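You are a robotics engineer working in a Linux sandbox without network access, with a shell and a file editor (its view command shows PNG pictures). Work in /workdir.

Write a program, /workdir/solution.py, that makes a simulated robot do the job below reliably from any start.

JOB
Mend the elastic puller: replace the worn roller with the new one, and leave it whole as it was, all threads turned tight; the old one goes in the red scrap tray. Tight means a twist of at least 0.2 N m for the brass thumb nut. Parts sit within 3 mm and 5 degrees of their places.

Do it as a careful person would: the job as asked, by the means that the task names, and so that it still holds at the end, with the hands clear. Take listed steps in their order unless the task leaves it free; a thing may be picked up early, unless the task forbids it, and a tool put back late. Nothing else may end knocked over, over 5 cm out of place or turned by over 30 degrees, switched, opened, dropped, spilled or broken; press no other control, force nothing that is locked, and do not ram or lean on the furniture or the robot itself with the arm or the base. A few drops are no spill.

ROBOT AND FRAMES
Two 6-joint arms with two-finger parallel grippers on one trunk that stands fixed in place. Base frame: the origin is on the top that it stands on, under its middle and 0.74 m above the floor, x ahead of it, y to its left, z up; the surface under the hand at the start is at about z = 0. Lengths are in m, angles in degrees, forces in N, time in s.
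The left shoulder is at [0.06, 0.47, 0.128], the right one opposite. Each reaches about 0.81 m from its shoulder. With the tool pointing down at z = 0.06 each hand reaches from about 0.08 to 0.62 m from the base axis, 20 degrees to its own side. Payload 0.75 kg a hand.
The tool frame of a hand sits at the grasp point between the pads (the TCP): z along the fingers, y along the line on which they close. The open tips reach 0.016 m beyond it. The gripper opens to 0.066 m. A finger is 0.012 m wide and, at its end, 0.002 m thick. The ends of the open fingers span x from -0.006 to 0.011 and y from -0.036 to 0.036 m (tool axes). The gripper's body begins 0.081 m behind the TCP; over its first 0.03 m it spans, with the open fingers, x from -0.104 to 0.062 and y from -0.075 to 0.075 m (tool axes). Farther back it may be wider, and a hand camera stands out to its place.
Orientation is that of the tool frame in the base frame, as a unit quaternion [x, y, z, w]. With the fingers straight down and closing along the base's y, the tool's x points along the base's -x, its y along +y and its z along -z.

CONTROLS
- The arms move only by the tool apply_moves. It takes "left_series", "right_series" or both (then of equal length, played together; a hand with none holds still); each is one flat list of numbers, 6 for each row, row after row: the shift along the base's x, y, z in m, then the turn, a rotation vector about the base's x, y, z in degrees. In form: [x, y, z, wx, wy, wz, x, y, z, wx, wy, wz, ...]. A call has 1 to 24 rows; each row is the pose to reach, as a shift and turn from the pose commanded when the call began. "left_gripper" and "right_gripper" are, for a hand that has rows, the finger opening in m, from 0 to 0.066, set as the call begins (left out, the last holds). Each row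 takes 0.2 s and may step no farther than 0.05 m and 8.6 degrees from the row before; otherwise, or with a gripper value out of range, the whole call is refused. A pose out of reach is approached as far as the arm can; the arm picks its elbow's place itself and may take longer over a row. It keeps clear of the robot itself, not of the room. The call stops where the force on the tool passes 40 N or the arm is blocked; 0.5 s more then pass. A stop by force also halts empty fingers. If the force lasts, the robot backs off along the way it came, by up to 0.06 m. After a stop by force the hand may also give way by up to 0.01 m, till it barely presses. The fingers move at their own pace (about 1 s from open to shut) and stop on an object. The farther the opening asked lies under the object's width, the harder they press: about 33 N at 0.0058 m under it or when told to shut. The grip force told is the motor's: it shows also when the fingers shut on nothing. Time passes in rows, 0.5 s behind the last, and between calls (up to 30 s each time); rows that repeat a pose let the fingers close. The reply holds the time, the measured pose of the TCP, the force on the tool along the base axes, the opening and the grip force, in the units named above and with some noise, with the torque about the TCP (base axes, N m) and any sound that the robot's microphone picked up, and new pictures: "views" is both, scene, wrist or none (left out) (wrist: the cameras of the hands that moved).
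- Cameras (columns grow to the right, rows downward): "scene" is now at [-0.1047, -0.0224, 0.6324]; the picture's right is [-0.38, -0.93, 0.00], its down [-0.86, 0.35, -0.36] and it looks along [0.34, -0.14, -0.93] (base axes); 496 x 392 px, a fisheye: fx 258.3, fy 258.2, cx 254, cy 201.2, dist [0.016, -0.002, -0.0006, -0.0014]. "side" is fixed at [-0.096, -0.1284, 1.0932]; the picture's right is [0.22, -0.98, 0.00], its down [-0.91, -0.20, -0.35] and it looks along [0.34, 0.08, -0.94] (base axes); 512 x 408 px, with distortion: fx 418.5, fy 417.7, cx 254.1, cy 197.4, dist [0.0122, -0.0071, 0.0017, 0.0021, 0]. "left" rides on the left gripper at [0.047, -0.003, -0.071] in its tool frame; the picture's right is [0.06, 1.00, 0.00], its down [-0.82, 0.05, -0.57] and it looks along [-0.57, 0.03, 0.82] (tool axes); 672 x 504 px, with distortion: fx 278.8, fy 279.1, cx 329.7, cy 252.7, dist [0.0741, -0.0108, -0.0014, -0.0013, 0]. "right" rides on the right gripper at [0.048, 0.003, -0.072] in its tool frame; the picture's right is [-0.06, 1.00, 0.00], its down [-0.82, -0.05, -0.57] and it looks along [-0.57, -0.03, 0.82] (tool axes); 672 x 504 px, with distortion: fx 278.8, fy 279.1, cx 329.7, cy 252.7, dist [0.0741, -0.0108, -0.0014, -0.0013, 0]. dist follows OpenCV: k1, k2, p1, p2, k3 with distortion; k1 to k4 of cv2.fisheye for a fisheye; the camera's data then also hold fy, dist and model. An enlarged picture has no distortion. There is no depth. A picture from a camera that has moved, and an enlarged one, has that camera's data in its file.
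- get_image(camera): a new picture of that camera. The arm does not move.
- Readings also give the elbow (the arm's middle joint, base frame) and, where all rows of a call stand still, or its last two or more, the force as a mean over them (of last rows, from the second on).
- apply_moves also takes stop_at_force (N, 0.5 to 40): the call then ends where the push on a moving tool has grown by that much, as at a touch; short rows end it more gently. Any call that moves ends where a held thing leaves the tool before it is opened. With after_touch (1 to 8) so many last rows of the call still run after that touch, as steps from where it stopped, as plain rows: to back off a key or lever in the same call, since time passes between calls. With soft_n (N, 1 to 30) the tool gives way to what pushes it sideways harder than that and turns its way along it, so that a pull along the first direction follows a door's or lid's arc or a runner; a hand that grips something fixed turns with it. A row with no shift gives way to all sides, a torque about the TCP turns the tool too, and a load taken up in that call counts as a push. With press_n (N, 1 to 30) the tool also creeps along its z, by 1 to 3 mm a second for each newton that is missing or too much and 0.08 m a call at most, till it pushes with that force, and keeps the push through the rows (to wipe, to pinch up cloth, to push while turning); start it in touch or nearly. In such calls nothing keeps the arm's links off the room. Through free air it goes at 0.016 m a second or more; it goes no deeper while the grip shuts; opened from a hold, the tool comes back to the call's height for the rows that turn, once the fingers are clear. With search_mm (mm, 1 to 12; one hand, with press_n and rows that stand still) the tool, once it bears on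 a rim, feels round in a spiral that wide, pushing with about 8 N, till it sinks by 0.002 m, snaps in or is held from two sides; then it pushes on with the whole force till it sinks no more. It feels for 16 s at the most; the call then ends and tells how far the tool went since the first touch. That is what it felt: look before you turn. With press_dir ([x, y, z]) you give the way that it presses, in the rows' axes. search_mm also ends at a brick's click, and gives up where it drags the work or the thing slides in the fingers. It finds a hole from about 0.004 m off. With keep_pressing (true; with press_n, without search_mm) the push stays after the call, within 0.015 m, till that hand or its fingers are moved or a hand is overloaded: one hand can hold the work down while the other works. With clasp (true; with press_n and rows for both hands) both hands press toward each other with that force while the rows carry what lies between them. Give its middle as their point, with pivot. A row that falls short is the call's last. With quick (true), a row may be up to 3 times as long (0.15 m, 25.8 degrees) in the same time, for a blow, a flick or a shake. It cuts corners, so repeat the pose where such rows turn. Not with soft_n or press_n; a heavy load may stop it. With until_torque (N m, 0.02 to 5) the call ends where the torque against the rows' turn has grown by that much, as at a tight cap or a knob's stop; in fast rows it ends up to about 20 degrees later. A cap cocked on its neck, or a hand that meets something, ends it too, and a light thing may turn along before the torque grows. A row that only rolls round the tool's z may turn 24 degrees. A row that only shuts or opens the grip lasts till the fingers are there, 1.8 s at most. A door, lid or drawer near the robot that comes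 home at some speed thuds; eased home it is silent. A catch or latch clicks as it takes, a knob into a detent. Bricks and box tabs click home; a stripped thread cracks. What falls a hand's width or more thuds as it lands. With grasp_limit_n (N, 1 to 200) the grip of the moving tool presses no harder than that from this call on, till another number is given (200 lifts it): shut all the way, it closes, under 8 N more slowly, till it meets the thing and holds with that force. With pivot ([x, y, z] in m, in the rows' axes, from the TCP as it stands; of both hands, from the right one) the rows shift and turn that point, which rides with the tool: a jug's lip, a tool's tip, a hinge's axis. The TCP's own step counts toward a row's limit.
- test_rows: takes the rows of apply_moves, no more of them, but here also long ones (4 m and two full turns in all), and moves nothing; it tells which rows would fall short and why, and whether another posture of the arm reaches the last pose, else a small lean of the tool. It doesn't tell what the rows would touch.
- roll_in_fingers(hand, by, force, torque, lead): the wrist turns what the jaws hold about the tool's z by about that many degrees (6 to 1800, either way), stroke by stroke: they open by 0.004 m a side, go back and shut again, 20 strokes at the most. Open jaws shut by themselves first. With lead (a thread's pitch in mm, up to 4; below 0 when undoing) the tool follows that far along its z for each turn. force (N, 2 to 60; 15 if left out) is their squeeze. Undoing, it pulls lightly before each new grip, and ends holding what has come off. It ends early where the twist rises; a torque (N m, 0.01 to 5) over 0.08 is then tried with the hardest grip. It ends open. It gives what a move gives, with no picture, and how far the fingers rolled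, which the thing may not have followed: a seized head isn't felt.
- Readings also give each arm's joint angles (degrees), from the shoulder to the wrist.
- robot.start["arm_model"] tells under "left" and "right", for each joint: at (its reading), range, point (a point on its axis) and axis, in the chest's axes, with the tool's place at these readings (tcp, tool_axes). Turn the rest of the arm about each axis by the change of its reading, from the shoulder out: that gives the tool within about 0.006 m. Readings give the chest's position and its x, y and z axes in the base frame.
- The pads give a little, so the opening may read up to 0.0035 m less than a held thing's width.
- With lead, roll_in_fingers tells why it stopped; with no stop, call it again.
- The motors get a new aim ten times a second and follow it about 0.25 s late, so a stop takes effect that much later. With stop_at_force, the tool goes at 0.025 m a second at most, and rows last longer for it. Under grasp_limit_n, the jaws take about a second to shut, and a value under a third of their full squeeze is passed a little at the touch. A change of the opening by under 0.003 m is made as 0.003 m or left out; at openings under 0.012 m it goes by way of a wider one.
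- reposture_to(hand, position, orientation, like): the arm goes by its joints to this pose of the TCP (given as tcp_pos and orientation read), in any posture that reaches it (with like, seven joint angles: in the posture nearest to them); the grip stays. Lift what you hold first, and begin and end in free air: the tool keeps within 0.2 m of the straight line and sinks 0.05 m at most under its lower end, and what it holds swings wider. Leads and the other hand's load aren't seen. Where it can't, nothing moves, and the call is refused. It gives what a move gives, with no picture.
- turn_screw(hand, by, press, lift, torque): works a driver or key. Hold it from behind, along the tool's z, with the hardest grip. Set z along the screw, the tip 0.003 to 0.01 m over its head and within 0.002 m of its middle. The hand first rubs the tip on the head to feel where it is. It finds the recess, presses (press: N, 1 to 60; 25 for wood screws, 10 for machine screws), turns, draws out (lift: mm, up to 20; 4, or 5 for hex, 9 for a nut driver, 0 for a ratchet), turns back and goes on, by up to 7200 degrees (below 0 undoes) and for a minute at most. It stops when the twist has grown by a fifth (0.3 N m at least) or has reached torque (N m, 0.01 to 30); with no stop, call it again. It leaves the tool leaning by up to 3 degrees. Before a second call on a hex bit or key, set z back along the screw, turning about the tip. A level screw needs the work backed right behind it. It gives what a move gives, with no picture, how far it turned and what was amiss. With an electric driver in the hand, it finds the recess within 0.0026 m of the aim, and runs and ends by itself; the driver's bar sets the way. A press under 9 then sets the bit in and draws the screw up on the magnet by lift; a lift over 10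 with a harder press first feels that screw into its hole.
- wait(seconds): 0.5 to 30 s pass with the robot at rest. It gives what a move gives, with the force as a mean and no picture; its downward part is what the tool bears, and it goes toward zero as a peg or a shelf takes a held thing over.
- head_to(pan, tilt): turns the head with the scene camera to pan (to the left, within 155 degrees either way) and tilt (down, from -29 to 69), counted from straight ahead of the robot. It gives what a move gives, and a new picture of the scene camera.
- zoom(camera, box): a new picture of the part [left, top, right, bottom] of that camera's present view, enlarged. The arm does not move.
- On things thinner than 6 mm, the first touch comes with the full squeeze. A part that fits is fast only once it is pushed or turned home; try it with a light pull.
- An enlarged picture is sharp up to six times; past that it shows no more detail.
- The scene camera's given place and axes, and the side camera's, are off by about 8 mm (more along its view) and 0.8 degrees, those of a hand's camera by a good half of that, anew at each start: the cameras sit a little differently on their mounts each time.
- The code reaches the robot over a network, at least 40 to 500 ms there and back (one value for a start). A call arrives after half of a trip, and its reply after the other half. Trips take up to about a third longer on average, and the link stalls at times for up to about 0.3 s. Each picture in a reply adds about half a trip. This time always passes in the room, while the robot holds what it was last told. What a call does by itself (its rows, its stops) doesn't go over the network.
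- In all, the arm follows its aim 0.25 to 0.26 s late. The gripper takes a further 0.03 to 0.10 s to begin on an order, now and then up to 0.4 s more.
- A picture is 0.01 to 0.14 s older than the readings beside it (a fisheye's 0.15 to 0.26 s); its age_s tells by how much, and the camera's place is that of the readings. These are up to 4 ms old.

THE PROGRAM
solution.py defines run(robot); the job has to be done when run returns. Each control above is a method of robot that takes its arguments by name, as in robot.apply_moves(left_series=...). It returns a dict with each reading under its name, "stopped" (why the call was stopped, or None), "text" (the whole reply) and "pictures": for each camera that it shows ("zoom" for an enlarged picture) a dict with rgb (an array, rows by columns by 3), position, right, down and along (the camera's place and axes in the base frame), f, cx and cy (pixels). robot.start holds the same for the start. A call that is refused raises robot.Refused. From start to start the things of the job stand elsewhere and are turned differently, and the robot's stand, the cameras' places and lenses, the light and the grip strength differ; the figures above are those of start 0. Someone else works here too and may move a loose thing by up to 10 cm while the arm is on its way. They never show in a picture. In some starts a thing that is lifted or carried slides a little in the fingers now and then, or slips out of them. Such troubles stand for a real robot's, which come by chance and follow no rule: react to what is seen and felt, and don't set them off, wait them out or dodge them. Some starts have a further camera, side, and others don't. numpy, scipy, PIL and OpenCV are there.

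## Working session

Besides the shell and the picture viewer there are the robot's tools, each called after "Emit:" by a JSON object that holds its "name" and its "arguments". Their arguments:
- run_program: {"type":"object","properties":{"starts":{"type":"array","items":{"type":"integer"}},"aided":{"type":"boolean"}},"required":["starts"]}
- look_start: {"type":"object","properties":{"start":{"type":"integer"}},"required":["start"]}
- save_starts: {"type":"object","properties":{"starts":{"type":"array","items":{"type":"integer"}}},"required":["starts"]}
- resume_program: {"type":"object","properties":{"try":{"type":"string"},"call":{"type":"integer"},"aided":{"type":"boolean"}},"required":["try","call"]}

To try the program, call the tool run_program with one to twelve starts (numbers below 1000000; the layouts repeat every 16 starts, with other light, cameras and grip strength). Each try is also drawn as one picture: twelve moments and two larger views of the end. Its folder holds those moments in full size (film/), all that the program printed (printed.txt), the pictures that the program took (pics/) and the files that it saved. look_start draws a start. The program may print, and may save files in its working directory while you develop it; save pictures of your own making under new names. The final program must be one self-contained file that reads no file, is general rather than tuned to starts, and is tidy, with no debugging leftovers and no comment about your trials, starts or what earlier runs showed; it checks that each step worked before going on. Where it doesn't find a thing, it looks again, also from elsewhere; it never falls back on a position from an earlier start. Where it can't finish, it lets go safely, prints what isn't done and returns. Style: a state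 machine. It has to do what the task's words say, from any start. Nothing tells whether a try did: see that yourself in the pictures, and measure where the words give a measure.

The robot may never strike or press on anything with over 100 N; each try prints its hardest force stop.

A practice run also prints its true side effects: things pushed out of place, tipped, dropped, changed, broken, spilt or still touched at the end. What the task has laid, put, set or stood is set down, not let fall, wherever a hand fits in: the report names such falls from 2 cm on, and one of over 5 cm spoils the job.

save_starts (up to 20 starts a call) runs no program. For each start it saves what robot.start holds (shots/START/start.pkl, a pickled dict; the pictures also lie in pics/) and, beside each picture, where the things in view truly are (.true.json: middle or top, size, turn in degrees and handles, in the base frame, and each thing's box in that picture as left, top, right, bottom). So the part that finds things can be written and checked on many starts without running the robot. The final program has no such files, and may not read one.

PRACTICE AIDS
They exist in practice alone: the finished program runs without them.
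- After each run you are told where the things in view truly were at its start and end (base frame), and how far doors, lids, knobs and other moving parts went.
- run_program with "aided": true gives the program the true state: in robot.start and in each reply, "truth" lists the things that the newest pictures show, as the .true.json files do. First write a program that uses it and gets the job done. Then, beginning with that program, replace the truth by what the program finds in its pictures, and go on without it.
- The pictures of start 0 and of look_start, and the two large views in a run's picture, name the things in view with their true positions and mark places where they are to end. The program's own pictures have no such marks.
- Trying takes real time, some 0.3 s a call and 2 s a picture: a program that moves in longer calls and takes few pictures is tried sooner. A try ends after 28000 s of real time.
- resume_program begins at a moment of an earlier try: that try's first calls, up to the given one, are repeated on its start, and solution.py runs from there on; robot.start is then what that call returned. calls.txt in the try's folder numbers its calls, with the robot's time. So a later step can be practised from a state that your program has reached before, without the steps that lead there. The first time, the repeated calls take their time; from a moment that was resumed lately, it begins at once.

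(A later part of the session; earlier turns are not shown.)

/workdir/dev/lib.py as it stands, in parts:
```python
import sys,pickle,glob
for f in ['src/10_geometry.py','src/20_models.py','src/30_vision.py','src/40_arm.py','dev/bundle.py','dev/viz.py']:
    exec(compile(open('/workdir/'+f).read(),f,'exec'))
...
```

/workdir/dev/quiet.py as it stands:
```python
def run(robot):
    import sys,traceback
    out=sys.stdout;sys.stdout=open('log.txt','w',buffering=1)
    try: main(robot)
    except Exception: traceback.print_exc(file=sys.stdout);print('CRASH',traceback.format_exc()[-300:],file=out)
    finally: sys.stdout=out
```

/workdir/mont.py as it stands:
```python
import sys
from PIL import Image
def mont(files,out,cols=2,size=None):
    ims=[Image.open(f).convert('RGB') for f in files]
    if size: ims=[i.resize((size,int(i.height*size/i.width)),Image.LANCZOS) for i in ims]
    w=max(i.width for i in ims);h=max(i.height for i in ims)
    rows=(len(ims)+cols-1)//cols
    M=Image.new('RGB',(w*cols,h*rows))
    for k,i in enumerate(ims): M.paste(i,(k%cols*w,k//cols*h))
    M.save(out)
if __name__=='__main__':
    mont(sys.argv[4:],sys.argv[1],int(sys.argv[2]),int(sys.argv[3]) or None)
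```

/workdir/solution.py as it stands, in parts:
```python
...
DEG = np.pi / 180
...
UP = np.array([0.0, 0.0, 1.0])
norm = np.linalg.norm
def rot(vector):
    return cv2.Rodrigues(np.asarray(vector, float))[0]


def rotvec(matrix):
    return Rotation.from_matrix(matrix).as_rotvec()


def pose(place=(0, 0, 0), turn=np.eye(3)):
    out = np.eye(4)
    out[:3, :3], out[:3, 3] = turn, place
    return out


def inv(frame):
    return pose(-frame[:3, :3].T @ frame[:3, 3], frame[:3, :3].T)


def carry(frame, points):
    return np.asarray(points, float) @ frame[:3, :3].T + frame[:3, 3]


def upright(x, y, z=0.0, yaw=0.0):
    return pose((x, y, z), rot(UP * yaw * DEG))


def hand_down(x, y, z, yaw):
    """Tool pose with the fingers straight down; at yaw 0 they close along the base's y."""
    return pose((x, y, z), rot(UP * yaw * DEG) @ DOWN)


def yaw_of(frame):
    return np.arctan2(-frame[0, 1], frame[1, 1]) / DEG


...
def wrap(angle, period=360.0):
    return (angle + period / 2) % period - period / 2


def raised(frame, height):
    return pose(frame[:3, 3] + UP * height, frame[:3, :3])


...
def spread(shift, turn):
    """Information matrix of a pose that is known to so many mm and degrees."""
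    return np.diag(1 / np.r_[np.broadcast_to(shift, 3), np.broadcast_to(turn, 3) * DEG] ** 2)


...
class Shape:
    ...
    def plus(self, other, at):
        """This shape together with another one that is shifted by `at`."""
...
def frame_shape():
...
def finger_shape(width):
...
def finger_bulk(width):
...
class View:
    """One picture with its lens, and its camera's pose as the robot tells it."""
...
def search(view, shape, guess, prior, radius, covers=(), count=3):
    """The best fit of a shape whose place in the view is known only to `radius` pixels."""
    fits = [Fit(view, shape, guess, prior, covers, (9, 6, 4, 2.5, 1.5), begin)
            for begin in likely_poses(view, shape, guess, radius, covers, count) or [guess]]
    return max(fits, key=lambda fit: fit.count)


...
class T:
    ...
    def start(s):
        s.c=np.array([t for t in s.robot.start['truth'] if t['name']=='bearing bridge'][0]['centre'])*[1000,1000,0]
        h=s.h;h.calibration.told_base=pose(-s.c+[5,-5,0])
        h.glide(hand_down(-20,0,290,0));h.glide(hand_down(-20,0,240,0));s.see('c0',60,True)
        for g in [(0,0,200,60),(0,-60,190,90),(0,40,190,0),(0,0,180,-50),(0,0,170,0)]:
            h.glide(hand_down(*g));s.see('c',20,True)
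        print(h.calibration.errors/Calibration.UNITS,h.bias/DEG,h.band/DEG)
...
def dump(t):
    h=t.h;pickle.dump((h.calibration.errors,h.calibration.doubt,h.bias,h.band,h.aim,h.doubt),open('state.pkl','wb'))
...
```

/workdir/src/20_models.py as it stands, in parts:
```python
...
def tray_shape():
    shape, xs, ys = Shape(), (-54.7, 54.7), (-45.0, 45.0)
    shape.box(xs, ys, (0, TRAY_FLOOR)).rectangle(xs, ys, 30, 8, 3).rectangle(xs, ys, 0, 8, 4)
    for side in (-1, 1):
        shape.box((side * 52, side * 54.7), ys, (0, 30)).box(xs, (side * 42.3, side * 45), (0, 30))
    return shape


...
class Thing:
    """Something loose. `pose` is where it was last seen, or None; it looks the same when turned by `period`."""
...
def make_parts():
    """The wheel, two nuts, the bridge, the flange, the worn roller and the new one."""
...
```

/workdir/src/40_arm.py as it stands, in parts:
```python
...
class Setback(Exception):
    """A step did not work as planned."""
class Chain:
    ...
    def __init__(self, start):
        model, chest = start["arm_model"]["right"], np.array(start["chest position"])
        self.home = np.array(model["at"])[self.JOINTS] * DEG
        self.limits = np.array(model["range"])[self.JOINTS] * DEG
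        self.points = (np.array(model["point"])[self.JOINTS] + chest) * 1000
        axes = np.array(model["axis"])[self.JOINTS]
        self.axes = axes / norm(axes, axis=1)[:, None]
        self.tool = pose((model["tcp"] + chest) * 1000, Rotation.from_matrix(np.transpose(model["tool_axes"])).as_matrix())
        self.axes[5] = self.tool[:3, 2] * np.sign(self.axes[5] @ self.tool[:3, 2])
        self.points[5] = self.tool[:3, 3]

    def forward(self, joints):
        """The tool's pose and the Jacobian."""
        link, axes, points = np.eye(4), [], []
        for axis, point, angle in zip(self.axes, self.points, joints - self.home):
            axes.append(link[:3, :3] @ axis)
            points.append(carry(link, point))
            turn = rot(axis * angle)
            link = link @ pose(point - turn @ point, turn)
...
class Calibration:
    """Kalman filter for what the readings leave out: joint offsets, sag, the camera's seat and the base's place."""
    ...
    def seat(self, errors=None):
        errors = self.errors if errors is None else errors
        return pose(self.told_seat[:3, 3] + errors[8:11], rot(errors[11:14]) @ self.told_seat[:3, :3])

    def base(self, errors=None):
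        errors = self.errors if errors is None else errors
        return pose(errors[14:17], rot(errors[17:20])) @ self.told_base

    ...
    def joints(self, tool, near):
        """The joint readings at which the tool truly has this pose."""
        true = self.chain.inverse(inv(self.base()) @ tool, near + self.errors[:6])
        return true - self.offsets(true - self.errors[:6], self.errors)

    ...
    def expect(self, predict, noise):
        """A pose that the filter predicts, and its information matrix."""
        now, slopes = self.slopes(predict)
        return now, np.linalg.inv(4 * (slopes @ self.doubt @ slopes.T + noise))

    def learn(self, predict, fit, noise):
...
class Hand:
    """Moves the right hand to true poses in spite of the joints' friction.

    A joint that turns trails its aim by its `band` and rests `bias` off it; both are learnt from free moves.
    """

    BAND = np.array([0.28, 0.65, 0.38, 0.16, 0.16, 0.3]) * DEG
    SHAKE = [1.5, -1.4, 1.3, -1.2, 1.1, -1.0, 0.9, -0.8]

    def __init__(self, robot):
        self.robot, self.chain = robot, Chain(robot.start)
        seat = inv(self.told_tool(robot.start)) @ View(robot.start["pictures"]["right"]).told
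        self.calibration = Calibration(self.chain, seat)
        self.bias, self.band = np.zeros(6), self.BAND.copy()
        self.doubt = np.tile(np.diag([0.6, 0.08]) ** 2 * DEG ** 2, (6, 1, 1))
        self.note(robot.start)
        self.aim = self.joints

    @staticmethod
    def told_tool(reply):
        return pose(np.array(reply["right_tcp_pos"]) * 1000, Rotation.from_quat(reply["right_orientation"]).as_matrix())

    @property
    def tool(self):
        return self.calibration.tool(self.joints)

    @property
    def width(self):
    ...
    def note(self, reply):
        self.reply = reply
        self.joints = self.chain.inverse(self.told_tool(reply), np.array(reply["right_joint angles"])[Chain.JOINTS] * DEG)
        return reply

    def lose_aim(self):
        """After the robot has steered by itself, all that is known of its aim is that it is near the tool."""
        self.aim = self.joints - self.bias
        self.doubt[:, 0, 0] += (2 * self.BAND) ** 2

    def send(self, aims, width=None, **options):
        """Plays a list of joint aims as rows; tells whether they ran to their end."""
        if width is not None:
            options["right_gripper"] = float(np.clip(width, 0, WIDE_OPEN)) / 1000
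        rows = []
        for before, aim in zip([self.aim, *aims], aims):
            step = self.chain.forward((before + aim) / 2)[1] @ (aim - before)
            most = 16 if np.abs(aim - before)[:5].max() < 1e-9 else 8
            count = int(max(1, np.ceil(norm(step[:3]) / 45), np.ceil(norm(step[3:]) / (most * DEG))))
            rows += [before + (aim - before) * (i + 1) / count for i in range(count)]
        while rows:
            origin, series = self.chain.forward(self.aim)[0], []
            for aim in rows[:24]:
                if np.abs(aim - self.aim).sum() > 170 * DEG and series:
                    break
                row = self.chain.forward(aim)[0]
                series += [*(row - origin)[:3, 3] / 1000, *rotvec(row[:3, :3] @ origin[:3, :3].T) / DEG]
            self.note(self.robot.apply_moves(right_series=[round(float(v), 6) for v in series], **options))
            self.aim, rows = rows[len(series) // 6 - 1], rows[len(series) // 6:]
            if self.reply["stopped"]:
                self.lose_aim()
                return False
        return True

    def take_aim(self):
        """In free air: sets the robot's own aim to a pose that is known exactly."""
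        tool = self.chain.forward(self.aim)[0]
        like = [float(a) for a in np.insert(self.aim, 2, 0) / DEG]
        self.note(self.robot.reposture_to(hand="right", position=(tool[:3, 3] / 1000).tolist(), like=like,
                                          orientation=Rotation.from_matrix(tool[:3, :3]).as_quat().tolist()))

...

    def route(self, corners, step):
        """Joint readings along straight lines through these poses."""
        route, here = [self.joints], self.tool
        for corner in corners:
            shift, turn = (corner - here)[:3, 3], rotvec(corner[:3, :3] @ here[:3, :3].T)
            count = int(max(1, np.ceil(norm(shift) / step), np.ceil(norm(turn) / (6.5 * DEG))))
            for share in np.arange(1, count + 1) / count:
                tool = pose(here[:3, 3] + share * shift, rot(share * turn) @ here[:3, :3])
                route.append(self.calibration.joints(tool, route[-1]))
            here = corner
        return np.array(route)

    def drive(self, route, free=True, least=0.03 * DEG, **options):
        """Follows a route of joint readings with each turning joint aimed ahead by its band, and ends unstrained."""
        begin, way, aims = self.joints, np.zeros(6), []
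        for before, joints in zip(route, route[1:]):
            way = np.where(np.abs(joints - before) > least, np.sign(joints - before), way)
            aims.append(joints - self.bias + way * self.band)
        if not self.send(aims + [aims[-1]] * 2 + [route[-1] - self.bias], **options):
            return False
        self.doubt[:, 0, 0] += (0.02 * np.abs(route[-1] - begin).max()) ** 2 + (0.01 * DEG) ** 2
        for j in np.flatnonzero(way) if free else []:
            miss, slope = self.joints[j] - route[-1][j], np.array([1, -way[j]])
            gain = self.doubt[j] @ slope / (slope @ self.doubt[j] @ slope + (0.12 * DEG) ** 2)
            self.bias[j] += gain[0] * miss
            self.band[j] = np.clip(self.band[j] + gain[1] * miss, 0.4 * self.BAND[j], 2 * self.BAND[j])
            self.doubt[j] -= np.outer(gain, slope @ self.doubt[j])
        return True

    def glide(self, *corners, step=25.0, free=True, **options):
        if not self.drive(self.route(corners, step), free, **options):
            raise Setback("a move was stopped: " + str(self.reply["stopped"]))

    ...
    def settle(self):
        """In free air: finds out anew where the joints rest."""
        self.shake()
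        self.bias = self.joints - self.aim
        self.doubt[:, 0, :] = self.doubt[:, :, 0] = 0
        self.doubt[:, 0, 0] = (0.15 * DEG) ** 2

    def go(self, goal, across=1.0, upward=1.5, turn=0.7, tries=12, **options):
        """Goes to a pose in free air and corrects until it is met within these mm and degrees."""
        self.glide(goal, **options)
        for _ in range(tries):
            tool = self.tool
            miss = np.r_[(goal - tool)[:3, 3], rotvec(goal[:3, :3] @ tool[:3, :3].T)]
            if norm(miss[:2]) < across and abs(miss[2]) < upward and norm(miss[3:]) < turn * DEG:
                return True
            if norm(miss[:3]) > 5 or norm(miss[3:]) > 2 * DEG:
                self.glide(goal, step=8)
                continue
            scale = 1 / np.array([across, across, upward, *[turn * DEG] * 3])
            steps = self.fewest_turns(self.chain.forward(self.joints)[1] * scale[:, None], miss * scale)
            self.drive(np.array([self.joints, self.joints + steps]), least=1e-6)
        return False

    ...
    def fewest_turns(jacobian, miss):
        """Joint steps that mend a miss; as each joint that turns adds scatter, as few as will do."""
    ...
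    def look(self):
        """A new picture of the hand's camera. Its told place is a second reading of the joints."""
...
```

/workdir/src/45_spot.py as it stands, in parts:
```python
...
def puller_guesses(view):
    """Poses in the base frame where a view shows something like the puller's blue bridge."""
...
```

```bash
cd /workdir; python3 - <<'EOF'
s=open('src/40_arm.py').read()
s=s.replace('''        self.points[5] = self.tool[:3, 3]

''','''        self.points[5] = self.tool[:3, 3]
        self.wrist = carry(inv(self.tool), self.points[4])
        self.stretch = norm(self.points[2] - self.points[1]) + norm(self.points[4] - self.points[2])

    def spare(self, tool):
        """How much farther the wrist could get from the shoulder."""
        return self.stretch - norm(carry(tool, self.wrist) - self.points[1])

''')
old=s[s.index('    def route(self, corners, step):'):s.index('    def drive(self')]
new='''    def spare(self, tool):
        return self.chain.spare(inv(self.calibration.base()) @ tool)

    def last_joint(self, tool):
        """About what the last joint reads at this pose, in degrees."""
        def reading(frame):
            wrist = carry(inv(self.calibration.base()) @ frame, self.chain.wrist) - self.chain.points[1]
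            return np.arctan2(wrist[1], wrist[0]) / DEG - yaw_of(frame)
        return wrap(self.joints[5] / DEG + reading(tool) - reading(self.tool))

    def reaches(self, tool):
        return self.spare(tool) > self.SPARE and abs(self.last_joint(tool)) < 160

    def route(self, corners, step):
        """Joint readings along straight lines through these poses; the lines dip where they leave the arm's reach."""
        route, here, last = [self.joints], self.tool, self.joints[5] / DEG
        for corner in corners:
            shift, spin = (corner - here)[:3, 3], yaw_of(corner) - yaw_of(here)
            lean = rotvec(corner[:3, :3] @ (rot(UP * spin * DEG) @ here[:3, :3]).T)
            roll = self.last_joint(corner) - last
            spin = wrap(spin + roll) - roll
            count = int(max(1, np.ceil(norm(shift) / step), np.ceil((abs(spin) + norm(lean) / DEG) / 6.5)))
            for share in np.arange(1, count + 1) / count:
                tool = pose(here[:3, 3] + share * shift, rot(share * lean) @ rot(UP * share * spin * DEG) @ here[:3, :3])
                while self.spare(tool) < self.SPARE - 3 and tool[2, 3] > 60:
                    tool = raised(tool, -1)
                route.append(self.calibration.joints(tool, route[-1]))
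            here, last = corner, last + roll
        return np.array(route)

'''
s=s.replace(old,new)
s=s.replace('''    SHAKE = [1.5''','''    SPARE = 12.0
    SHAKE = [1.5''')
old=s[s.index('    def go(self, goal'):s.index('    @staticmethod\n    def fewest_turns')]
new='''    def go(self, goal, across=1.0, upward=1.5, turn=0.7, point=(0, 0, 0), step=25.0, tries=12):
        """Goes to a pose in free air and corrects until a point of the tool meets it within these mm and degrees."""
        for _ in range(tries + 1):
            tool = self.tool
            miss = np.r_[carry(goal, point) - carry(tool, point), rotvec(goal[:3, :3] @ tool[:3, :3].T)]
            if norm(miss[:2]) < across and abs(miss[2]) < upward and norm(miss[3:]) < turn * DEG:
                return True
            if norm(miss[:3]) > 5 or norm(miss[3:]) > 2 * DEG:
                self.glide(goal, step=step)
            else:
                self.nudge(miss, [across, across, upward, *[turn * DEG] * 3], point)
        return False

    def nudge(self, motion, leeway, point, free=True):
        """A small motion of a point of the tool, in the world's axes, by as few joints as the leeway allows."""
        turn = self.calibration.base()[:3, :3]
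        jacobian = self.chain.forward(self.joints + self.calibration.errors[:6])[1]
        shifts, turns = turn @ jacobian[:3], turn @ jacobian[3:]
        shifts = shifts + np.cross(turns.T, self.tool[:3, :3] @ np.asarray(point, float)).T
        leeway = np.array(leeway)
        steps = self.fewest_turns(np.vstack([shifts, turns]) / leeway[:, None], motion / leeway)
        if not self.drive(np.array([self.joints, self.joints + steps]), free, least=1e-6):
            raise Setback("a move was stopped: " + str(self.reply["stopped"]))

'''
s=s.replace(old,new)
s=s.replace('''    def lose_aim(self):''','''    def call(self, control, **arguments):
        try:
            return self.note(getattr(self.robot, control)(**arguments))
        except self.robot.Refused as refusal:
            raise Setback(f"{control} was refused: {refusal}") from refusal

    def lose_aim(self):''')
s=s.replace("self.note(self.robot.apply_moves(right_series=[round(float(v), 6) for v in series], **options))",'self.call("apply_moves", right_series=[round(float(v), 6) for v in series], **options)')
s=s.replace('''        self.note(self.robot.reposture_to(hand="right", position=(tool[:3, 3] / 1000).tolist(), like=like,
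                                          orientation=Rotation.from_matrix(tool[:3, :3]).as_quat().tolist()))''','''        self.call("reposture_to", hand="right", position=(tool[:3, 3] / 1000).tolist(), like=like,
                  orientation=Rotation.from_matrix(tool[:3, :3]).as_quat().tolist())''')
open('src/40_arm.py','w').write(s)
EOF
cat > src/50_scene.py <<'EOF'
# ---------------------------------------------------------------- what is known of the bench

class Scene:
    """The puller, its parts, the tray, and a map of the bench round them."""

    def __init__(self):
        self.frame, self.parts, self.built = frame_shape(), make_parts(), {}
        self.tray = Thing("scrap tray", tray_shape(), "red", (54.7, 45), 30, 180)

    def puller(self, but=None):
        """The frame with the parts that are on it."""
        fitted = tuple(part.fitted and part is not but for part in self.parts)
        if fitted not in self.built:
            shape = self.frame
            for part in (part for part, on in zip(self.parts, fitted) if on):
                shape = shape.plus(part.shape, part.home[:3, 3])
            self.built[fitted] = shape
        return self.built[fitted]


EOF
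cat > dev/s1.py <<'EOF'
def noise_at(point, shift=0.15, turn=0.04):
    lever = np.eye(6)
    lever[:3, 3:] = np.cross(np.eye(3), point)
    return lever @ np.linalg.inv(spread(shift, turn)) @ lever.T
import pickle
np.set_printoptions(linewidth=200,precision=2,suppress=True)
def main(robot):
    h=Hand(robot);sc=Scene();c=h.calibration;n=[0]
    v=View(robot.start['pictures']['scene'])
    fits=[search(v,sc.puller(),inv(v.told)@g@upright(0,0,0,flip),spread([15,15,8],[1,1,6]),6) for g in puller_guesses(v) for flip in (0,180)]
    f=max(fits,key=lambda f:f.share);w=v.told@f.seen;w=upright(w[0,3],w[1,3],0,yaw_of(w));c.told_base=inv(w);print(w[:3,3],f.share)
    h.take_aim();h.settle()
    def see(radius,fingers=True):
        v=h.look();q=h.joints
        if fingers:
            pr=lambda e: inv(c.seat(e));N=np.linalg.inv(spread(.15,.15));g,I=c.expect(pr,N)
            f=search(v,finger_shape(h.width),g,I,25);print('fingers',round(f.share,2),end=' ')
            if f.share>.6: c.learn(pr,f,N)
        pr=lambda e: inv(c.tool(q,e)@c.seat(e));N=noise_at(h.tool[:3,3]);g,I=c.expect(pr,N)
        cov=[(finger_bulk(h.width),inv(c.seat()),1.5)]
        f=search(v,sc.puller(),g,I,radius,cov)
        d=(inv(f.seen)@inv(c.seat())-h.tool)[:3,3]
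        if f.share>.55: c.learn(pr,f,N)
        n[0]+=1;print('see',n[0],'share %.2f n %d'%(f.share,f.count),'innov',d,'tool',h.tool[:3,3])
        cv2.imwrite(f'v{n[0]:03d}.png',v.rgb[:,:,::-1])
        pickle.dump(dict(lens=dict(f=v.focal[0],fy=v.focal[1],cx=v.centre[0],cy=v.centre[1],dist=v.dist),tool=h.tool,seat=c.seat(),width=h.width,base=c.base(),seen=f.seen),open(f'v{n[0]:03d}.pkl','wb'))
    h.glide(raised(h.tool,max(0,310-h.tool[2,3])),hand_down(-30,-20,310,0),hand_down(-30,-20,240,0));see(70)
    for g in [(0,0,205,60),(0,-60,190,100),(0,40,190,0),(0,0,185,-50),(0,0,180,180)]:
        h.glide(hand_down(*g));see(20)
    print(c.errors/Calibration.UNITS,h.bias/DEG,h.band/DEG)
    for x,y,yaw in [(190,-230,0),(200,-80,0),(320,-120,0),(420,-220,0),(300,-90,90),(300,-250,-90)]:
        g=c.base()@hand_down(x,y,305,yaw);h.glide(raised(h.tool,305-h.tool[2,3]),g);see(8,False)
EOF
cat src/10* src/20* src/30* src/40* src/45* src/50* dev/s1.py dev/quiet.py > solution.py
```

```text
(no output)
```

Emit:
{"name": "run_program", "arguments": {"starts": [1,2,4,5,8,9,11,13,14,15]}}

```text
start 1: the program ran to its end; ended at 66 s after 29 calls; force stops 0; side effects: none; picture: runs/015_start1/film.png
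truly, at the start (base frame, m): new roller middle [0.345, 0.016, 0.013], turned -22.0 degrees; side flange middle [0.295, -0.11, 0.098], turned -90.0 degrees; bearing bridge middle [0.295, -0.11, 0.111], turned -90.0 degrees; brass thumb nut middle [0.295, -0.056, 0.125], turned -90.0 degrees; brass thumb nut middle [0.295, -0.164, 0.125], turned -90.0 degrees; hand wheel middle [0.295, -0.11, 0.128], turned -90.0 degrees; worn roller middle [0.295, -0.11, 0.079], turned -90.0 degrees; red scrap tray top [0.172, -0.095, 0.004], turned 27.0 degrees; cartridge heater middle [0.308, 0.425, 0.03], turned -90.0 degrees; cartridge heater middle [0.272, 0.425, 0.03], turned -90.0 degrees; cartridge heater middle [0.236, 0.425, 0.03], turned -90.0 degrees; elastic puller leaflet middle [0.521, -0.273, 0.133], turned -93.0 degrees; scrap tray middle [0.172, -0.095, 0.015], turned 27.0 degrees; cup die leaflet middle [0.554, 0.285, 0.133], turned -90.0 degrees; steel thumb nut middle [0.285, 0.1, 0.012], turned -90.0 degrees; steel thumb nut middle [0.23, 0.1, 0.012], turned -90.0 degrees
truly, at the end (base frame, m): new roller middle [0.345, 0.016, 0.013], turned -22.0 degrees; side flange middle [0.295, -0.11, 0.098], turned -90.0 degrees; bearing bridge middle [0.295, -0.11, 0.111], turned -90.0 degrees; brass thumb nut middle [0.295, -0.056, 0.125], turned -90.0 degrees; brass thumb nut middle [0.295, -0.164, 0.125], turned -90.0 degrees; hand wheel middle [0.295, -0.11, 0.128], turned -90.0 degrees; red scrap tray top [0.172, -0.095, 0.004], turned 27.0 degrees; cartridge heater middle [0.308, 0.425, 0.03], turned -90.0 degrees; cartridge heater middle [0.272, 0.425, 0.03], turned -90.0 degrees; cartridge heater middle [0.236, 0.425, 0.03], turned -90.0 degrees; elastic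 puller leaflet middle [0.521, -0.273, 0.133], turned -93.0 degrees; scrap tray middle [0.172, -0.095, 0.015], turned 27.0 degrees; cup die leaflet middle [0.554, 0.285, 0.133], turned -90.0 degrees; ceramic spacer middle [0.285, 0.16, 0.014], turned -90.0 degrees; ceramic spacer middle [0.23, 0.16, 0.014], turned -90.0 degrees

start 2: the program ran to its end; ended at 69 s after 29 calls; force stops 0; side effects: none; picture: runs/015_start2/film.png
truly, at the start (base frame, m): new roller middle [0.414, -0.105, 0.013], turned -99.0 degrees; side flange middle [0.345, -0.16, 0.098], turned -90.0 degrees; bearing bridge middle [0.345, -0.16, 0.111], turned -90.0 degrees; brass thumb nut middle [0.345, -0.106, 0.125], turned -90.0 degrees; brass thumb nut middle [0.345, -0.214, 0.125], turned -90.0 degrees; hand wheel middle [0.345, -0.16, 0.128], turned -90.0 degrees; worn roller middle [0.345, -0.16, 0.079], turned -90.0 degrees; red scrap tray top [0.21, -0.151, 0.004], turned 149.0 degrees; cartridge heater middle [0.286, 0.375, 0.03], turned -90.0 degrees; cartridge heater middle [0.322, 0.375, 0.03], turned -90.0 degrees; cartridge heater middle [0.358, 0.375, 0.03], turned -90.0 degrees; scrap tray middle [0.21, -0.151, 0.015], turned 149.0 degrees; elastic puller leaflet middle [0.599, -0.325, 0.133], turned -94.0 degrees; blue-tipped underwire middle [0.303, 0.833, 0.062], turned -50.0 degrees
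truly, at the end (base frame, m): new roller middle [0.414, -0.105, 0.013], turned -99.0 degrees; side flange middle [0.345, -0.16, 0.098], turned -90.0 degrees; bearing bridge middle [0.345, -0.16, 0.111], turned -90.0 degrees; brass thumb nut middle [0.345, -0.106, 0.125], turned -90.0 degrees; brass thumb nut middle [0.345, -0.214, 0.125], turned -90.0 degrees; hand wheel middle [0.345, -0.16, 0.128], turned -90.0 degrees; worn roller middle [0.345, -0.16, 0.079], turned -90.0 degrees; red scrap tray top [0.21, -0.151, 0.004], turned 149.0 degrees; cartridge heater middle [0.286, 0.375, 0.03], turned -90.0 degrees; cartridge heater middle [0.322, 0.375, 0.03], turned -90.0 degrees; cartridge heater middle [0.358, 0.375, 0.03], turned -90.0 degrees; scrap tray middle [0.21, -0.151, 0.015], turned 149.0 degrees; elastic puller leaflet middle [0.599, -0.325, 0.133], turned -94.0 degrees; steel thumb nut middle [0.28, 0.05, 0.012], turned -90.0 degrees; blue-tipped underwire middle [0.303, 0.833, 0.062], turned -50.0 degrees; steel thumb nut middle [0.335, 0.05, 0.012], turned -90.0 degrees

start 4: the program ran to its end; ended at 75 s after 29 calls; force stops 0; side effects: none; picture: runs/015_start4/film.png
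truly, at the start (base frame, m): new roller middle [0.21, -0.112, 0.013], turned 128.0 degrees; side flange middle [0.345, -0.11, 0.098], turned -90.0 degrees; bearing bridge middle [0.345, -0.11, 0.111], turned -90.0 degrees; brass thumb nut middle [0.345, -0.056, 0.125], turned -90.0 degrees; brass thumb nut middle [0.345, -0.164, 0.125], turned -90.0 degrees; hand wheel middle [0.345, -0.11, 0.128], turned -90.0 degrees; worn roller middle [0.345, -0.11, 0.079], turned -90.0 degrees; red scrap tray top [0.421, -0.199, 0.004], turned -91.0 degrees; cartridge heater middle [0.286, 0.425, 0.03], turned -90.0 degrees; cartridge heater middle [0.322, 0.425, 0.03], turned -90.0 degrees; cartridge heater middle [0.358, 0.425, 0.03], turned -90.0 degrees; scrap tray middle [0.421, -0.199, 0.015], turned -91.0 degrees; elastic puller leaflet middle [0.59, -0.249, 0.133], turned -92.0 degrees; cup die leaflet middle [0.604, 0.285, 0.133], turned -90.0 degrees; ceramic spacer middle [0.28, 0.16, 0.014], turned -90.0 degrees; ceramic spacer middle [0.335, 0.16, 0.014], turned -90.0 degrees
truly, at the end (base frame, m): new roller middle [0.21, -0.112, 0.013], turned 128.0 degrees; side flange middle [0.345, -0.11, 0.098], turned -90.0 degrees; bearing bridge middle [0.345, -0.11, 0.111], turned -90.0 degrees; brass thumb nut middle [0.345, -0.056, 0.125], turned -90.0 degrees; brass thumb nut middle [0.345, -0.164, 0.125], turned -90.0 degrees; hand wheel middle [0.345, -0.11, 0.128], turned -90.0 degrees; worn roller middle [0.345, -0.11, 0.079], turned -90.0 degrees; red scrap tray top [0.421, -0.199, 0.004], turned -91.0 degrees; cartridge heater middle [0.286, 0.425, 0.03], turned -90.0 degrees; cartridge heater middle [0.322, 0.425, 0.03], turned -90.0 degrees; cartridge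 heater middle [0.358, 0.425, 0.03], turned -90.0 degrees; scrap tray middle [0.421, -0.199, 0.015], turned -91.0 degrees; elastic puller leaflet middle [0.59, -0.249, 0.133], turned -92.0 degrees; cup die leaflet middle [0.604, 0.285, 0.133], turned -90.0 degrees; ceramic spacer middle [0.28, 0.16, 0.014], turned -90.0 degrees; ceramic spacer middle [0.335, 0.16, 0.014], turned -90.0 degrees

start 5: the program ran to its end; ended at 76 s after 29 calls; force stops 0; side effects: none; picture: runs/015_start5/film.png
truly, at the start (base frame, m): new roller middle [0.211, 0.037, 0.013], turned -50.0 degrees; side flange middle [0.295, -0.11, 0.098], turned -90.0 degrees; bearing bridge middle [0.295, -0.11, 0.111], turned -90.0 degrees; brass thumb nut middle [0.295, -0.056, 0.125], turned -90.0 degrees; brass thumb nut middle [0.295, -0.164, 0.125], turned -90.0 degrees; hand wheel middle [0.295, -0.11, 0.128], turned -90.0 degrees; worn roller middle [0.295, -0.11, 0.079], turned -90.0 degrees; red scrap tray top [0.115, -0.154, 0.004], turned 18.0 degrees; cartridge heater middle [0.308, 0.425, 0.03], turned -90.0 degrees; cartridge heater middle [0.272, 0.425, 0.03], turned -90.0 degrees; cartridge heater middle [0.236, 0.425, 0.03], turned -90.0 degrees; elastic puller leaflet middle [0.491, -0.214, 0.133], turned -86.0 degrees; cup die leaflet middle [0.554, 0.285, 0.133], turned -90.0 degrees; scrap tray middle [0.115, -0.154, 0.015], turned 18.0 degrees; ceramic spacer middle [0.285, 0.16, 0.014], turned -90.0 degrees; ceramic spacer middle [0.23, 0.16, 0.014], turned -90.0 degrees
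truly, at the end (base frame, m): new roller middle [0.211, 0.037, 0.013], turned -50.0 degrees; side flange middle [0.295, -0.11, 0.098], turned -90.0 degrees; bearing bridge middle [0.295, -0.11, 0.111], turned -90.0 degrees; brass thumb nut middle [0.295, -0.056, 0.125], turned -90.0 degrees; brass thumb nut middle [0.295, -0.164, 0.125], turned -90.0 degrees; hand wheel middle [0.295, -0.11, 0.128], turned -90.0 degrees; worn roller middle [0.295, -0.11, 0.079], turned -90.0 degrees; red scrap tray top [0.115, -0.154, 0.004], turned 18.0 degrees; cartridge heater middle [0.308, 0.425, 0.03], turned -90.0 degrees; cartridge heater middle [0.272, 0.425, 0.03], turned -90.0 degrees; elastic puller leaflet middle [0.491, -0.214, 0.133], turned -86.0 degrees; cartridge heater middle [0.236, 0.425, 0.03], turned -90.0 degrees; scrap tray middle [0.115, -0.154, 0.015], turned 18.0 degrees; cup die leaflet middle [0.554, 0.285, 0.133], turned -90.0 degrees; ceramic spacer middle [0.285, 0.16, 0.014], turned -90.0 degrees; ceramic spacer middle [0.23, 0.16, 0.014], turned -90.0 degrees

start 8: the program ran to its end; ended at 69 s after 29 calls; force stops 0; side effects: none; picture: runs/015_start8/film.png
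truly, at the start (base frame, m): new roller middle [0.17, -0.001, 0.013], turned -72.0 degrees; side flange middle [0.345, -0.11, 0.098], turned -90.0 degrees; bearing bridge middle [0.345, -0.11, 0.111], turned -90.0 degrees; brass thumb nut middle [0.345, -0.056, 0.125], turned -90.0 degrees; brass thumb nut middle [0.345, -0.164, 0.125], turned -90.0 degrees; hand wheel middle [0.345, -0.11, 0.128], turned -90.0 degrees; worn roller middle [0.345, -0.11, 0.079], turned -90.0 degrees; red scrap tray top [0.196, -0.232, 0.004], turned -169.0 degrees; cartridge heater middle [0.286, 0.425, 0.03], turned -90.0 degrees; cartridge heater middle [0.322, 0.425, 0.03], turned -90.0 degrees; cartridge heater middle [0.358, 0.425, 0.03], turned -90.0 degrees; elastic puller leaflet middle [0.538, -0.189, 0.133], turned -78.0 degrees; scrap tray middle [0.196, -0.232, 0.015], turned -169.0 degrees; cup die leaflet middle [0.604, 0.285, 0.133], turned -90.0 degrees; ceramic spacer middle [0.28, 0.16, 0.014], turned -90.0 degrees; ceramic spacer middle [0.335, 0.16, 0.014], turned -90.0 degrees
truly, at the end (base frame, m): new roller middle [0.17, -0.001, 0.013], turned -72.0 degrees; side flange middle [0.345, -0.11, 0.098], turned -90.0 degrees; bearing bridge middle [0.345, -0.11, 0.111], turned -90.0 degrees; brass thumb nut middle [0.345, -0.056, 0.125], turned -90.0 degrees; brass thumb nut middle [0.345, -0.164, 0.125], turned -90.0 degrees; hand wheel middle [0.345, -0.11, 0.128], turned -90.0 degrees; worn roller middle [0.345, -0.11, 0.079], turned -90.0 degrees; red scrap tray top [0.196, -0.232, 0.004], turned -169.0 degrees; cartridge heater middle [0.286, 0.425, 0.03], turned -90.0 degrees; cartridge heater middle [0.322, 0.425, 0.03], turned -90.0 degrees;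 cartridge heater middle [0.358, 0.425, 0.03], turned -90.0 degrees; scrap tray middle [0.196, -0.232, 0.015], turned -169.0 degrees; elastic puller leaflet middle [0.538, -0.189, 0.133], turned -78.0 degrees; cup die leaflet middle [0.604, 0.285, 0.133], turned -90.0 degrees; ceramic spacer middle [0.28, 0.16, 0.014], turned -90.0 degrees; ceramic spacer middle [0.335, 0.16, 0.014], turned -90.0 degrees

start 9: the program ran to its end; ended at 67 s after 30 calls; force stops 0; side effects: none; picture: runs/015_start9/film.png
truly, at the start (base frame, m): new roller middle [0.271, 0.027, 0.013], turned 76.0 degrees; side flange middle [0.345, -0.11, 0.098], turned -90.0 degrees; bearing bridge middle [0.345, -0.11, 0.111], turned -90.0 degrees; brass thumb nut middle [0.345, -0.056, 0.125], turned -90.0 degrees; brass thumb nut middle [0.345, -0.164, 0.125], turned -90.0 degrees; hand wheel middle [0.345, -0.11, 0.128], turned -90.0 degrees; worn roller middle [0.345, -0.11, 0.079], turned -90.0 degrees; red scrap tray top [0.195, -0.135, 0.004], turned -162.0 degrees; cartridge heater middle [0.358, 0.425, 0.03], turned -90.0 degrees; cartridge heater middle [0.322, 0.425, 0.03], turned -90.0 degrees; cartridge heater middle [0.286, 0.425, 0.03], turned -90.0 degrees; elastic puller leaflet middle [0.547, -0.304, 0.133], turned -86.0 degrees; cup die leaflet middle [0.604, 0.285, 0.133], turned -90.0 degrees; scrap tray middle [0.195, -0.135, 0.015], turned -162.0 degrees; ceramic spacer middle [0.335, 0.16, 0.014], turned -90.0 degrees; ceramic spacer middle [0.28, 0.16, 0.014], turned -90.0 degrees
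truly, at the end (base frame, m): new roller middle [0.271, 0.027, 0.013], turned 76.0 degrees; side flange middle [0.345, -0.11, 0.098], turned -90.0 degrees; bearing bridge middle [0.345, -0.11, 0.111], turned -90.0 degrees; brass thumb nut middle [0.345, -0.056, 0.125], turned -90.0 degrees; brass thumb nut middle [0.345, -0.164, 0.125], turned -90.0 degrees; hand wheel middle [0.345, -0.11, 0.128], turned -90.0 degrees; worn roller middle [0.345, -0.11, 0.079], turned -90.0 degrees; red scrap tray top [0.195, -0.135, 0.004], turned -162.0 degrees; cartridge heater middle [0.358, 0.425, 0.03], turned -90.0 degrees; cartridge heater middle [0.322, 0.425, 0.03], turned -90.0 degrees; cartridge heater middle [0.286, 0.425, 0.03], turned -90.0 degrees; elastic puller leaflet middle [0.547, -0.304, 0.133], turned -86.0 degrees; cup die leaflet middle [0.604, 0.285, 0.133], turned -90.0 degrees; scrap tray middle [0.195, -0.135, 0.015], turned -162.0 degrees; ceramic spacer middle [0.335, 0.16, 0.014], turned -90.0 degrees; ceramic spacer middle [0.28, 0.16, 0.014], turned -90.0 degrees

start 11: the program ran to its end; ended at 75 s after 29 calls; force stops 0; side effects: none; picture: runs/015_start11/film.png
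truly, at the start (base frame, m): new roller middle [0.183, -0.017, 0.013], turned -24.0 degrees; side flange middle [0.245, -0.16, 0.098], turned -90.0 degrees; bearing bridge middle [0.245, -0.16, 0.111], turned -90.0 degrees; brass thumb nut middle [0.245, -0.106, 0.125], turned -90.0 degrees; brass thumb nut middle [0.245, -0.214, 0.125], turned -90.0 degrees; hand wheel middle [0.245, -0.16, 0.128], turned -90.0 degrees; worn roller middle [0.245, -0.16, 0.079], turned -90.0 degrees; red scrap tray top [0.079, -0.199, 0.004], turned -93.0 degrees; cartridge heater middle [0.258, 0.375, 0.03], turned -90.0 degrees; cartridge heater middle [0.222, 0.375, 0.03], turned -90.0 degrees; cartridge heater middle [0.186, 0.375, 0.03], turned -90.0 degrees; elastic puller leaflet middle [0.434, -0.33, 0.133], turned -92.0 degrees; cup die leaflet middle [0.504, 0.235, 0.133], turned -90.0 degrees
truly, at the end (base frame, m): new roller middle [0.183, -0.017, 0.013], turned -24.0 degrees; side flange middle [0.245, -0.16, 0.098], turned -90.0 degrees; bearing bridge middle [0.245, -0.16, 0.111], turned -90.0 degrees; brass thumb nut middle [0.245, -0.106, 0.125], turned -90.0 degrees; brass thumb nut middle [0.245, -0.214, 0.125], turned -90.0 degrees; hand wheel middle [0.245, -0.16, 0.128], turned -90.0 degrees; worn roller middle [0.245, -0.16, 0.079], turned -90.0 degrees; red scrap tray top [0.079, -0.199, 0.004], turned -93.0 degrees; elastic puller leaflet middle [0.434, -0.33, 0.133], turned -92.0 degrees; cartridge heater middle [0.258, 0.375, 0.03], turned -90.0 degrees; cartridge heater middle [0.222, 0.375, 0.03], turned -90.0 degrees; cartridge heater middle [0.186, 0.375, 0.03], turned -90.0 degrees; scrap tray middle [0.079, -0.199, 0.015], turned -93.0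 degrees; cup die leaflet middle [0.504, 0.235, 0.133], turned -90.0 degrees; steel thumb nut middle [0.235, 0.05, 0.012], turned -90.0 degrees; steel thumb nut middle [0.18, 0.05, 0.012], turned -90.0 degrees

start 13: the program ran to its end; ended at 73 s after 29 calls; force stops 0; side effects: none; picture: runs/015_start13/film.png
truly, at the start (base frame, m): new roller middle [0.2, -0.032, 0.013], turned -114.0 degrees; side flange middle [0.295, -0.11, 0.098], turned -90.0 degrees; bearing bridge middle [0.295, -0.11, 0.111], turned -90.0 degrees; brass thumb nut middle [0.295, -0.056, 0.125], turned -90.0 degrees; brass thumb nut middle [0.295, -0.164, 0.125], turned -90.0 degrees; hand wheel middle [0.295, -0.11, 0.128], turned -90.0 degrees; worn roller middle [0.295, -0.11, 0.079], turned -90.0 degrees; red scrap tray top [0.116, -0.198, 0.004], turned -59.0 degrees; cartridge heater middle [0.308, 0.425, 0.03], turned -90.0 degrees; elastic puller leaflet middle [0.464, -0.231, 0.133], turned -91.0 degrees; cartridge heater middle [0.272, 0.425, 0.03], turned -90.0 degrees; cartridge heater middle [0.236, 0.425, 0.03], turned -90.0 degrees; cup die leaflet middle [0.554, 0.285, 0.133], turned -90.0 degrees; scrap tray middle [0.116, -0.198, 0.015], turned -59.0 degrees; ceramic spacer middle [0.285, 0.16, 0.014], turned -90.0 degrees; ceramic spacer middle [0.23, 0.16, 0.014], turned -90.0 degrees
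truly, at the end (base frame, m): new roller middle [0.2, -0.032, 0.013], turned -114.0 degrees; side flange middle [0.295, -0.11, 0.098], turned -90.0 degrees; bearing bridge middle [0.295, -0.11, 0.111], turned -90.0 degrees; brass thumb nut middle [0.295, -0.056, 0.125], turned -90.0 degrees; brass thumb nut middle [0.295, -0.164, 0.125], turned -90.0 degrees; hand wheel middle [0.295, -0.11, 0.128], turned -90.0 degrees; worn roller middle [0.295, -0.11, 0.079], turned -90.0 degrees; red scrap tray top [0.116, -0.198, 0.004], turned -59.0 degrees; elastic puller leaflet middle [0.464, -0.231, 0.133], turned -91.0 degrees; cartridge heater middle [0.308, 0.425, 0.03], turned -90.0 degrees; cartridge heater middle [0.272, 0.425, 0.03], turned -90.0 degrees; cartridge heater middle [0.236, 0.425, 0.03], turned -90.0 degrees; cup die leaflet middle [0.554, 0.285, 0.133], turned -90.0 degrees; scrap tray middle [0.116, -0.198, 0.015], turned -59.0 degrees; ceramic spacer middle [0.285, 0.16, 0.014], turned -90.0 degrees; ceramic spacer middle [0.23, 0.16, 0.014], turned -90.0 degrees

start 14: the program ran to its end; ended at 75 s after 29 calls; force stops 0; side effects: none; picture: runs/015_start14/film.png
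truly, at the start (base frame, m): new roller middle [0.245, -0.224, 0.013], turned -55.0 degrees; side flange middle [0.295, -0.11, 0.098], turned -90.0 degrees; bearing bridge middle [0.295, -0.11, 0.111], turned -90.0 degrees; brass thumb nut middle [0.295, -0.056, 0.125], turned -90.0 degrees; brass thumb nut middle [0.295, -0.164, 0.125], turned -90.0 degrees; hand wheel middle [0.295, -0.11, 0.128], turned -90.0 degrees; worn roller middle [0.295, -0.11, 0.079], turned -90.0 degrees; red scrap tray top [0.129, -0.202, 0.004], turned 18.0 degrees; cartridge heater middle [0.308, 0.425, 0.03], turned -90.0 degrees; cartridge heater middle [0.272, 0.425, 0.03], turned -90.0 degrees; cartridge heater middle [0.236, 0.425, 0.03], turned -90.0 degrees; elastic puller leaflet middle [0.531, -0.275, 0.133], turned -81.0 degrees; cup die leaflet middle [0.554, 0.285, 0.133], turned -90.0 degrees; scrap tray middle [0.129, -0.202, 0.015], turned 18.0 degrees; ceramic spacer middle [0.285, 0.16, 0.014], turned -90.0 degrees; ceramic spacer middle [0.23, 0.16, 0.014], turned -90.0 degrees
truly, at the end (base frame, m): new roller middle [0.245, -0.224, 0.013], turned -55.0 degrees; side flange middle [0.295, -0.11, 0.098], turned -90.0 degrees; bearing bridge middle [0.295, -0.11, 0.111], turned -90.0 degrees; brass thumb nut middle [0.295, -0.056, 0.125], turned -90.0 degrees; brass thumb nut middle [0.295, -0.164, 0.125], turned -90.0 degrees; hand wheel middle [0.295, -0.11, 0.128], turned -90.0 degrees; worn roller middle [0.295, -0.11, 0.079], turned -90.0 degrees; red scrap tray top [0.129, -0.202, 0.004], turned 18.0 degrees; cartridge heater middle [0.308, 0.425, 0.03], turned -90.0 degrees; cartridge heater middle [0.272, 0.425, 0.03], turned -90.0 degrees; cartridge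 heater middle [0.236, 0.425, 0.03], turned -90.0 degrees; elastic puller leaflet middle [0.531, -0.275, 0.133], turned -81.0 degrees; scrap tray middle [0.129, -0.202, 0.015], turned 18.0 degrees; cup die leaflet middle [0.554, 0.285, 0.133], turned -90.0 degrees; ceramic spacer middle [0.285, 0.16, 0.014], turned -90.0 degrees; ceramic spacer middle [0.23, 0.16, 0.014], turned -90.0 degrees

start 15: the program ran to its end; ended at 76 s after 29 calls; force stops 0; side effects: none; picture: runs/015_start15/film.png
truly, at the start (base frame, m): new roller middle [0.26, 0.03, 0.013], turned -92.0 degrees; side flange middle [0.295, -0.11, 0.098], turned -90.0 degrees; bearing bridge middle [0.295, -0.11, 0.111], turned -90.0 degrees; brass thumb nut middle [0.295, -0.056, 0.125], turned -90.0 degrees; brass thumb nut middle [0.295, -0.164, 0.125], turned -90.0 degrees; hand wheel middle [0.295, -0.11, 0.128], turned -90.0 degrees; worn roller middle [0.295, -0.11, 0.079], turned -90.0 degrees; red scrap tray top [0.162, -0.19, 0.004], turned -77.0 degrees; elastic puller leaflet middle [0.471, -0.293, 0.133], turned -83.0 degrees; cartridge heater middle [0.308, 0.425, 0.03], turned -90.0 degrees; cartridge heater middle [0.272, 0.425, 0.03], turned -90.0 degrees; cartridge heater middle [0.236, 0.425, 0.03], turned -90.0 degrees; cup die leaflet middle [0.554, 0.285, 0.133], turned -90.0 degrees; scrap tray middle [0.162, -0.19, 0.015], turned -77.0 degrees; ceramic spacer middle [0.285, 0.16, 0.014], turned -90.0 degrees; ceramic spacer middle [0.23, 0.16, 0.014], turned -90.0 degrees
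truly, at the end (base frame, m): new roller middle [0.26, 0.03, 0.013], turned -92.0 degrees; side flange middle [0.295, -0.11, 0.098], turned -90.0 degrees; bearing bridge middle [0.295, -0.11, 0.111], turned -90.0 degrees; brass thumb nut middle [0.295, -0.056, 0.125], turned -90.0 degrees; brass thumb nut middle [0.295, -0.164, 0.125], turned -90.0 degrees; hand wheel middle [0.295, -0.11, 0.128], turned -90.0 degrees; red scrap tray top [0.162, -0.19, 0.004], turned -77.0 degrees; cartridge heater middle [0.308, 0.425, 0.03], turned -90.0 degrees; cartridge heater middle [0.272, 0.425, 0.03], turned -90.0 degrees; elastic puller leaflet middle [0.471, -0.293, 0.133], turned -83.0 degrees; cartridge heater middle [0.236, 0.425, 0.03], turned -90.0 degrees; cup die leaflet middle [0.554, 0.285, 0.133], turned -90.0 degrees; scrap tray middle [0.162, -0.19, 0.015], turned -77.0 degrees; ceramic spacer middle [0.285, 0.16, 0.014], turned -90.0 degrees; ceramic spacer middle [0.23, 0.16, 0.014], turned -90.0 degrees; insulating plate middle [0.36, 0.125, 0.011], turned -90.0 degrees
```

```bash
cd /workdir; for s in 1 2 4 5 8 9 11 13 14 15; do echo $s $(grep -o "fingers [0-9.]*" runs/015_start$s/log.txt | cut -d' ' -f2| tr '\n' ' ') '|' $(grep -o "share [0-9.]*" runs/015_start$s/log.txt | cut -d' ' -f2 | tr '\n' ' '); done; grep -v "^see\|^fingers" runs/015_start8/log.txt | cut -c1-250;  grep -o "innov.*" runs/015_start8/log.txt; cd runs; python3 ../mont.py /tmp/m.png 3 560 015_start2/v00{7,8,9}.png 015_start2/v01{0,1,2}.png 015_start13/v00{7,9}.png 015_start8/v009.png
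```

```text
1 0.66 0.98 0.98 0.97 1.0 0.98 | 0.77 0.78 0.79 0.81 0.77 0.76 0.84 0.85 0.82 0.00 0.82 0.55
2 0.57 0.54 0.62 0.6 0.58 0.6 | 0.30 0.36 0.48 0.26 0.54 0.33 0.31 0.35 0.71 0.65 0.75 0.60
4 0.71 0.66 0.65 0.75 0.85 0.97 | 0.78 0.74 0.76 0.79 0.77 0.73 0.72 0.72 0.70 0.68 0.74 0.56
5 0.98 0.97 1.0 0.99 1.0 0.96 | 0.87 0.79 0.78 0.85 0.77 0.79 0.87 0.86 0.84 0.00 0.88 0.63
8 0.99 0.99 1.0 1.0 0.99 1.0 | 0.79 0.83 0.80 0.84 0.79 0.77 0.87 0.86 0.81 0.78 0.84 0.70
9 1.0 0.98 0.99 0.99 0.98 0.99 | 0.86 0.81 0.81 0.83 0.79 0.76 0.90 0.87 0.79 0.81 0.86 0.60
11 0.8 0.79 0.79 0.79 0.66 0.58 | 0.81 0.81 0.72 0.84 0.78 0.55 0.76 0.82 0.78 0.00 0.73 0.62
13 0.79 0.79 0.79 0.79 0.66 0.67 | 0.87 0.82 0.81 0.83 0.85 0.57 0.86 0.82 0.86 0.00 0.77 0.82
14 0.8 0.79 0.79 0.79 0.62 0.62 | 0.77 0.77 0.77 0.82 0.75 0.54 0.71 0.80 0.79 0.94 0.72 0.43
15 0.7 0.74 1.0 0.98 0.99 0.97 | 0.82 0.82 0.79 0.83 0.81 0.76 0.90 0.87 0.84 0.00 0.86 0.60
[ 357.52 -106.38    0.  ] 0.76465553
[ 0.38  0.66 -0.67 -6.03  0.61 -2.02 -0.06 -0.   -2.85  2.8   2.2  -0.15  0.42  0.14  2.28 16.27 -0.52 -0.03 -0.01  2.19] [ 0.06  0.7   0.6  -0.2   0.   -0.01] [0.28 0.66 0.37 0.16 0.14 0.3 ]
innov [18.18  5.56 -1.09] tool [-10.95 -12.02 234.65]
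innov [-0.12 -0.11  0.13] tool [ -1.36  -2.76 203.62]
innov [0.88 0.62 0.2 ] tool [  2.23 -60.34 190.97]
innov [-0.24 -0.4  -0.22] tool [ -2.07  39.91 191.82]
innov [-0.36 -0.3   0.15] tool [  2.56  -0.36 181.94]
innov [-0.18  0.04 -0.06] tool [ -1.4   -0.58 183.26]
innov [-0.01  0.02 -0.45] tool [-164.02 -111.95  306.99]
innov [-0.17 -0.43 -0.25] tool [-153.36   40.96  298.33]
innov [0.22 0.3  0.2 ] tool [-35.56   2.52 303.54]
innov [0.02 0.13 0.1 ] tool [ 73.27 -94.01 301.14]
innov [-0.1   0.09 -0.05] tool [-61.35  29.75 307.82]
innov [0.2  0.09 0.13] tool [ -49.93 -127.99  307.35]
```

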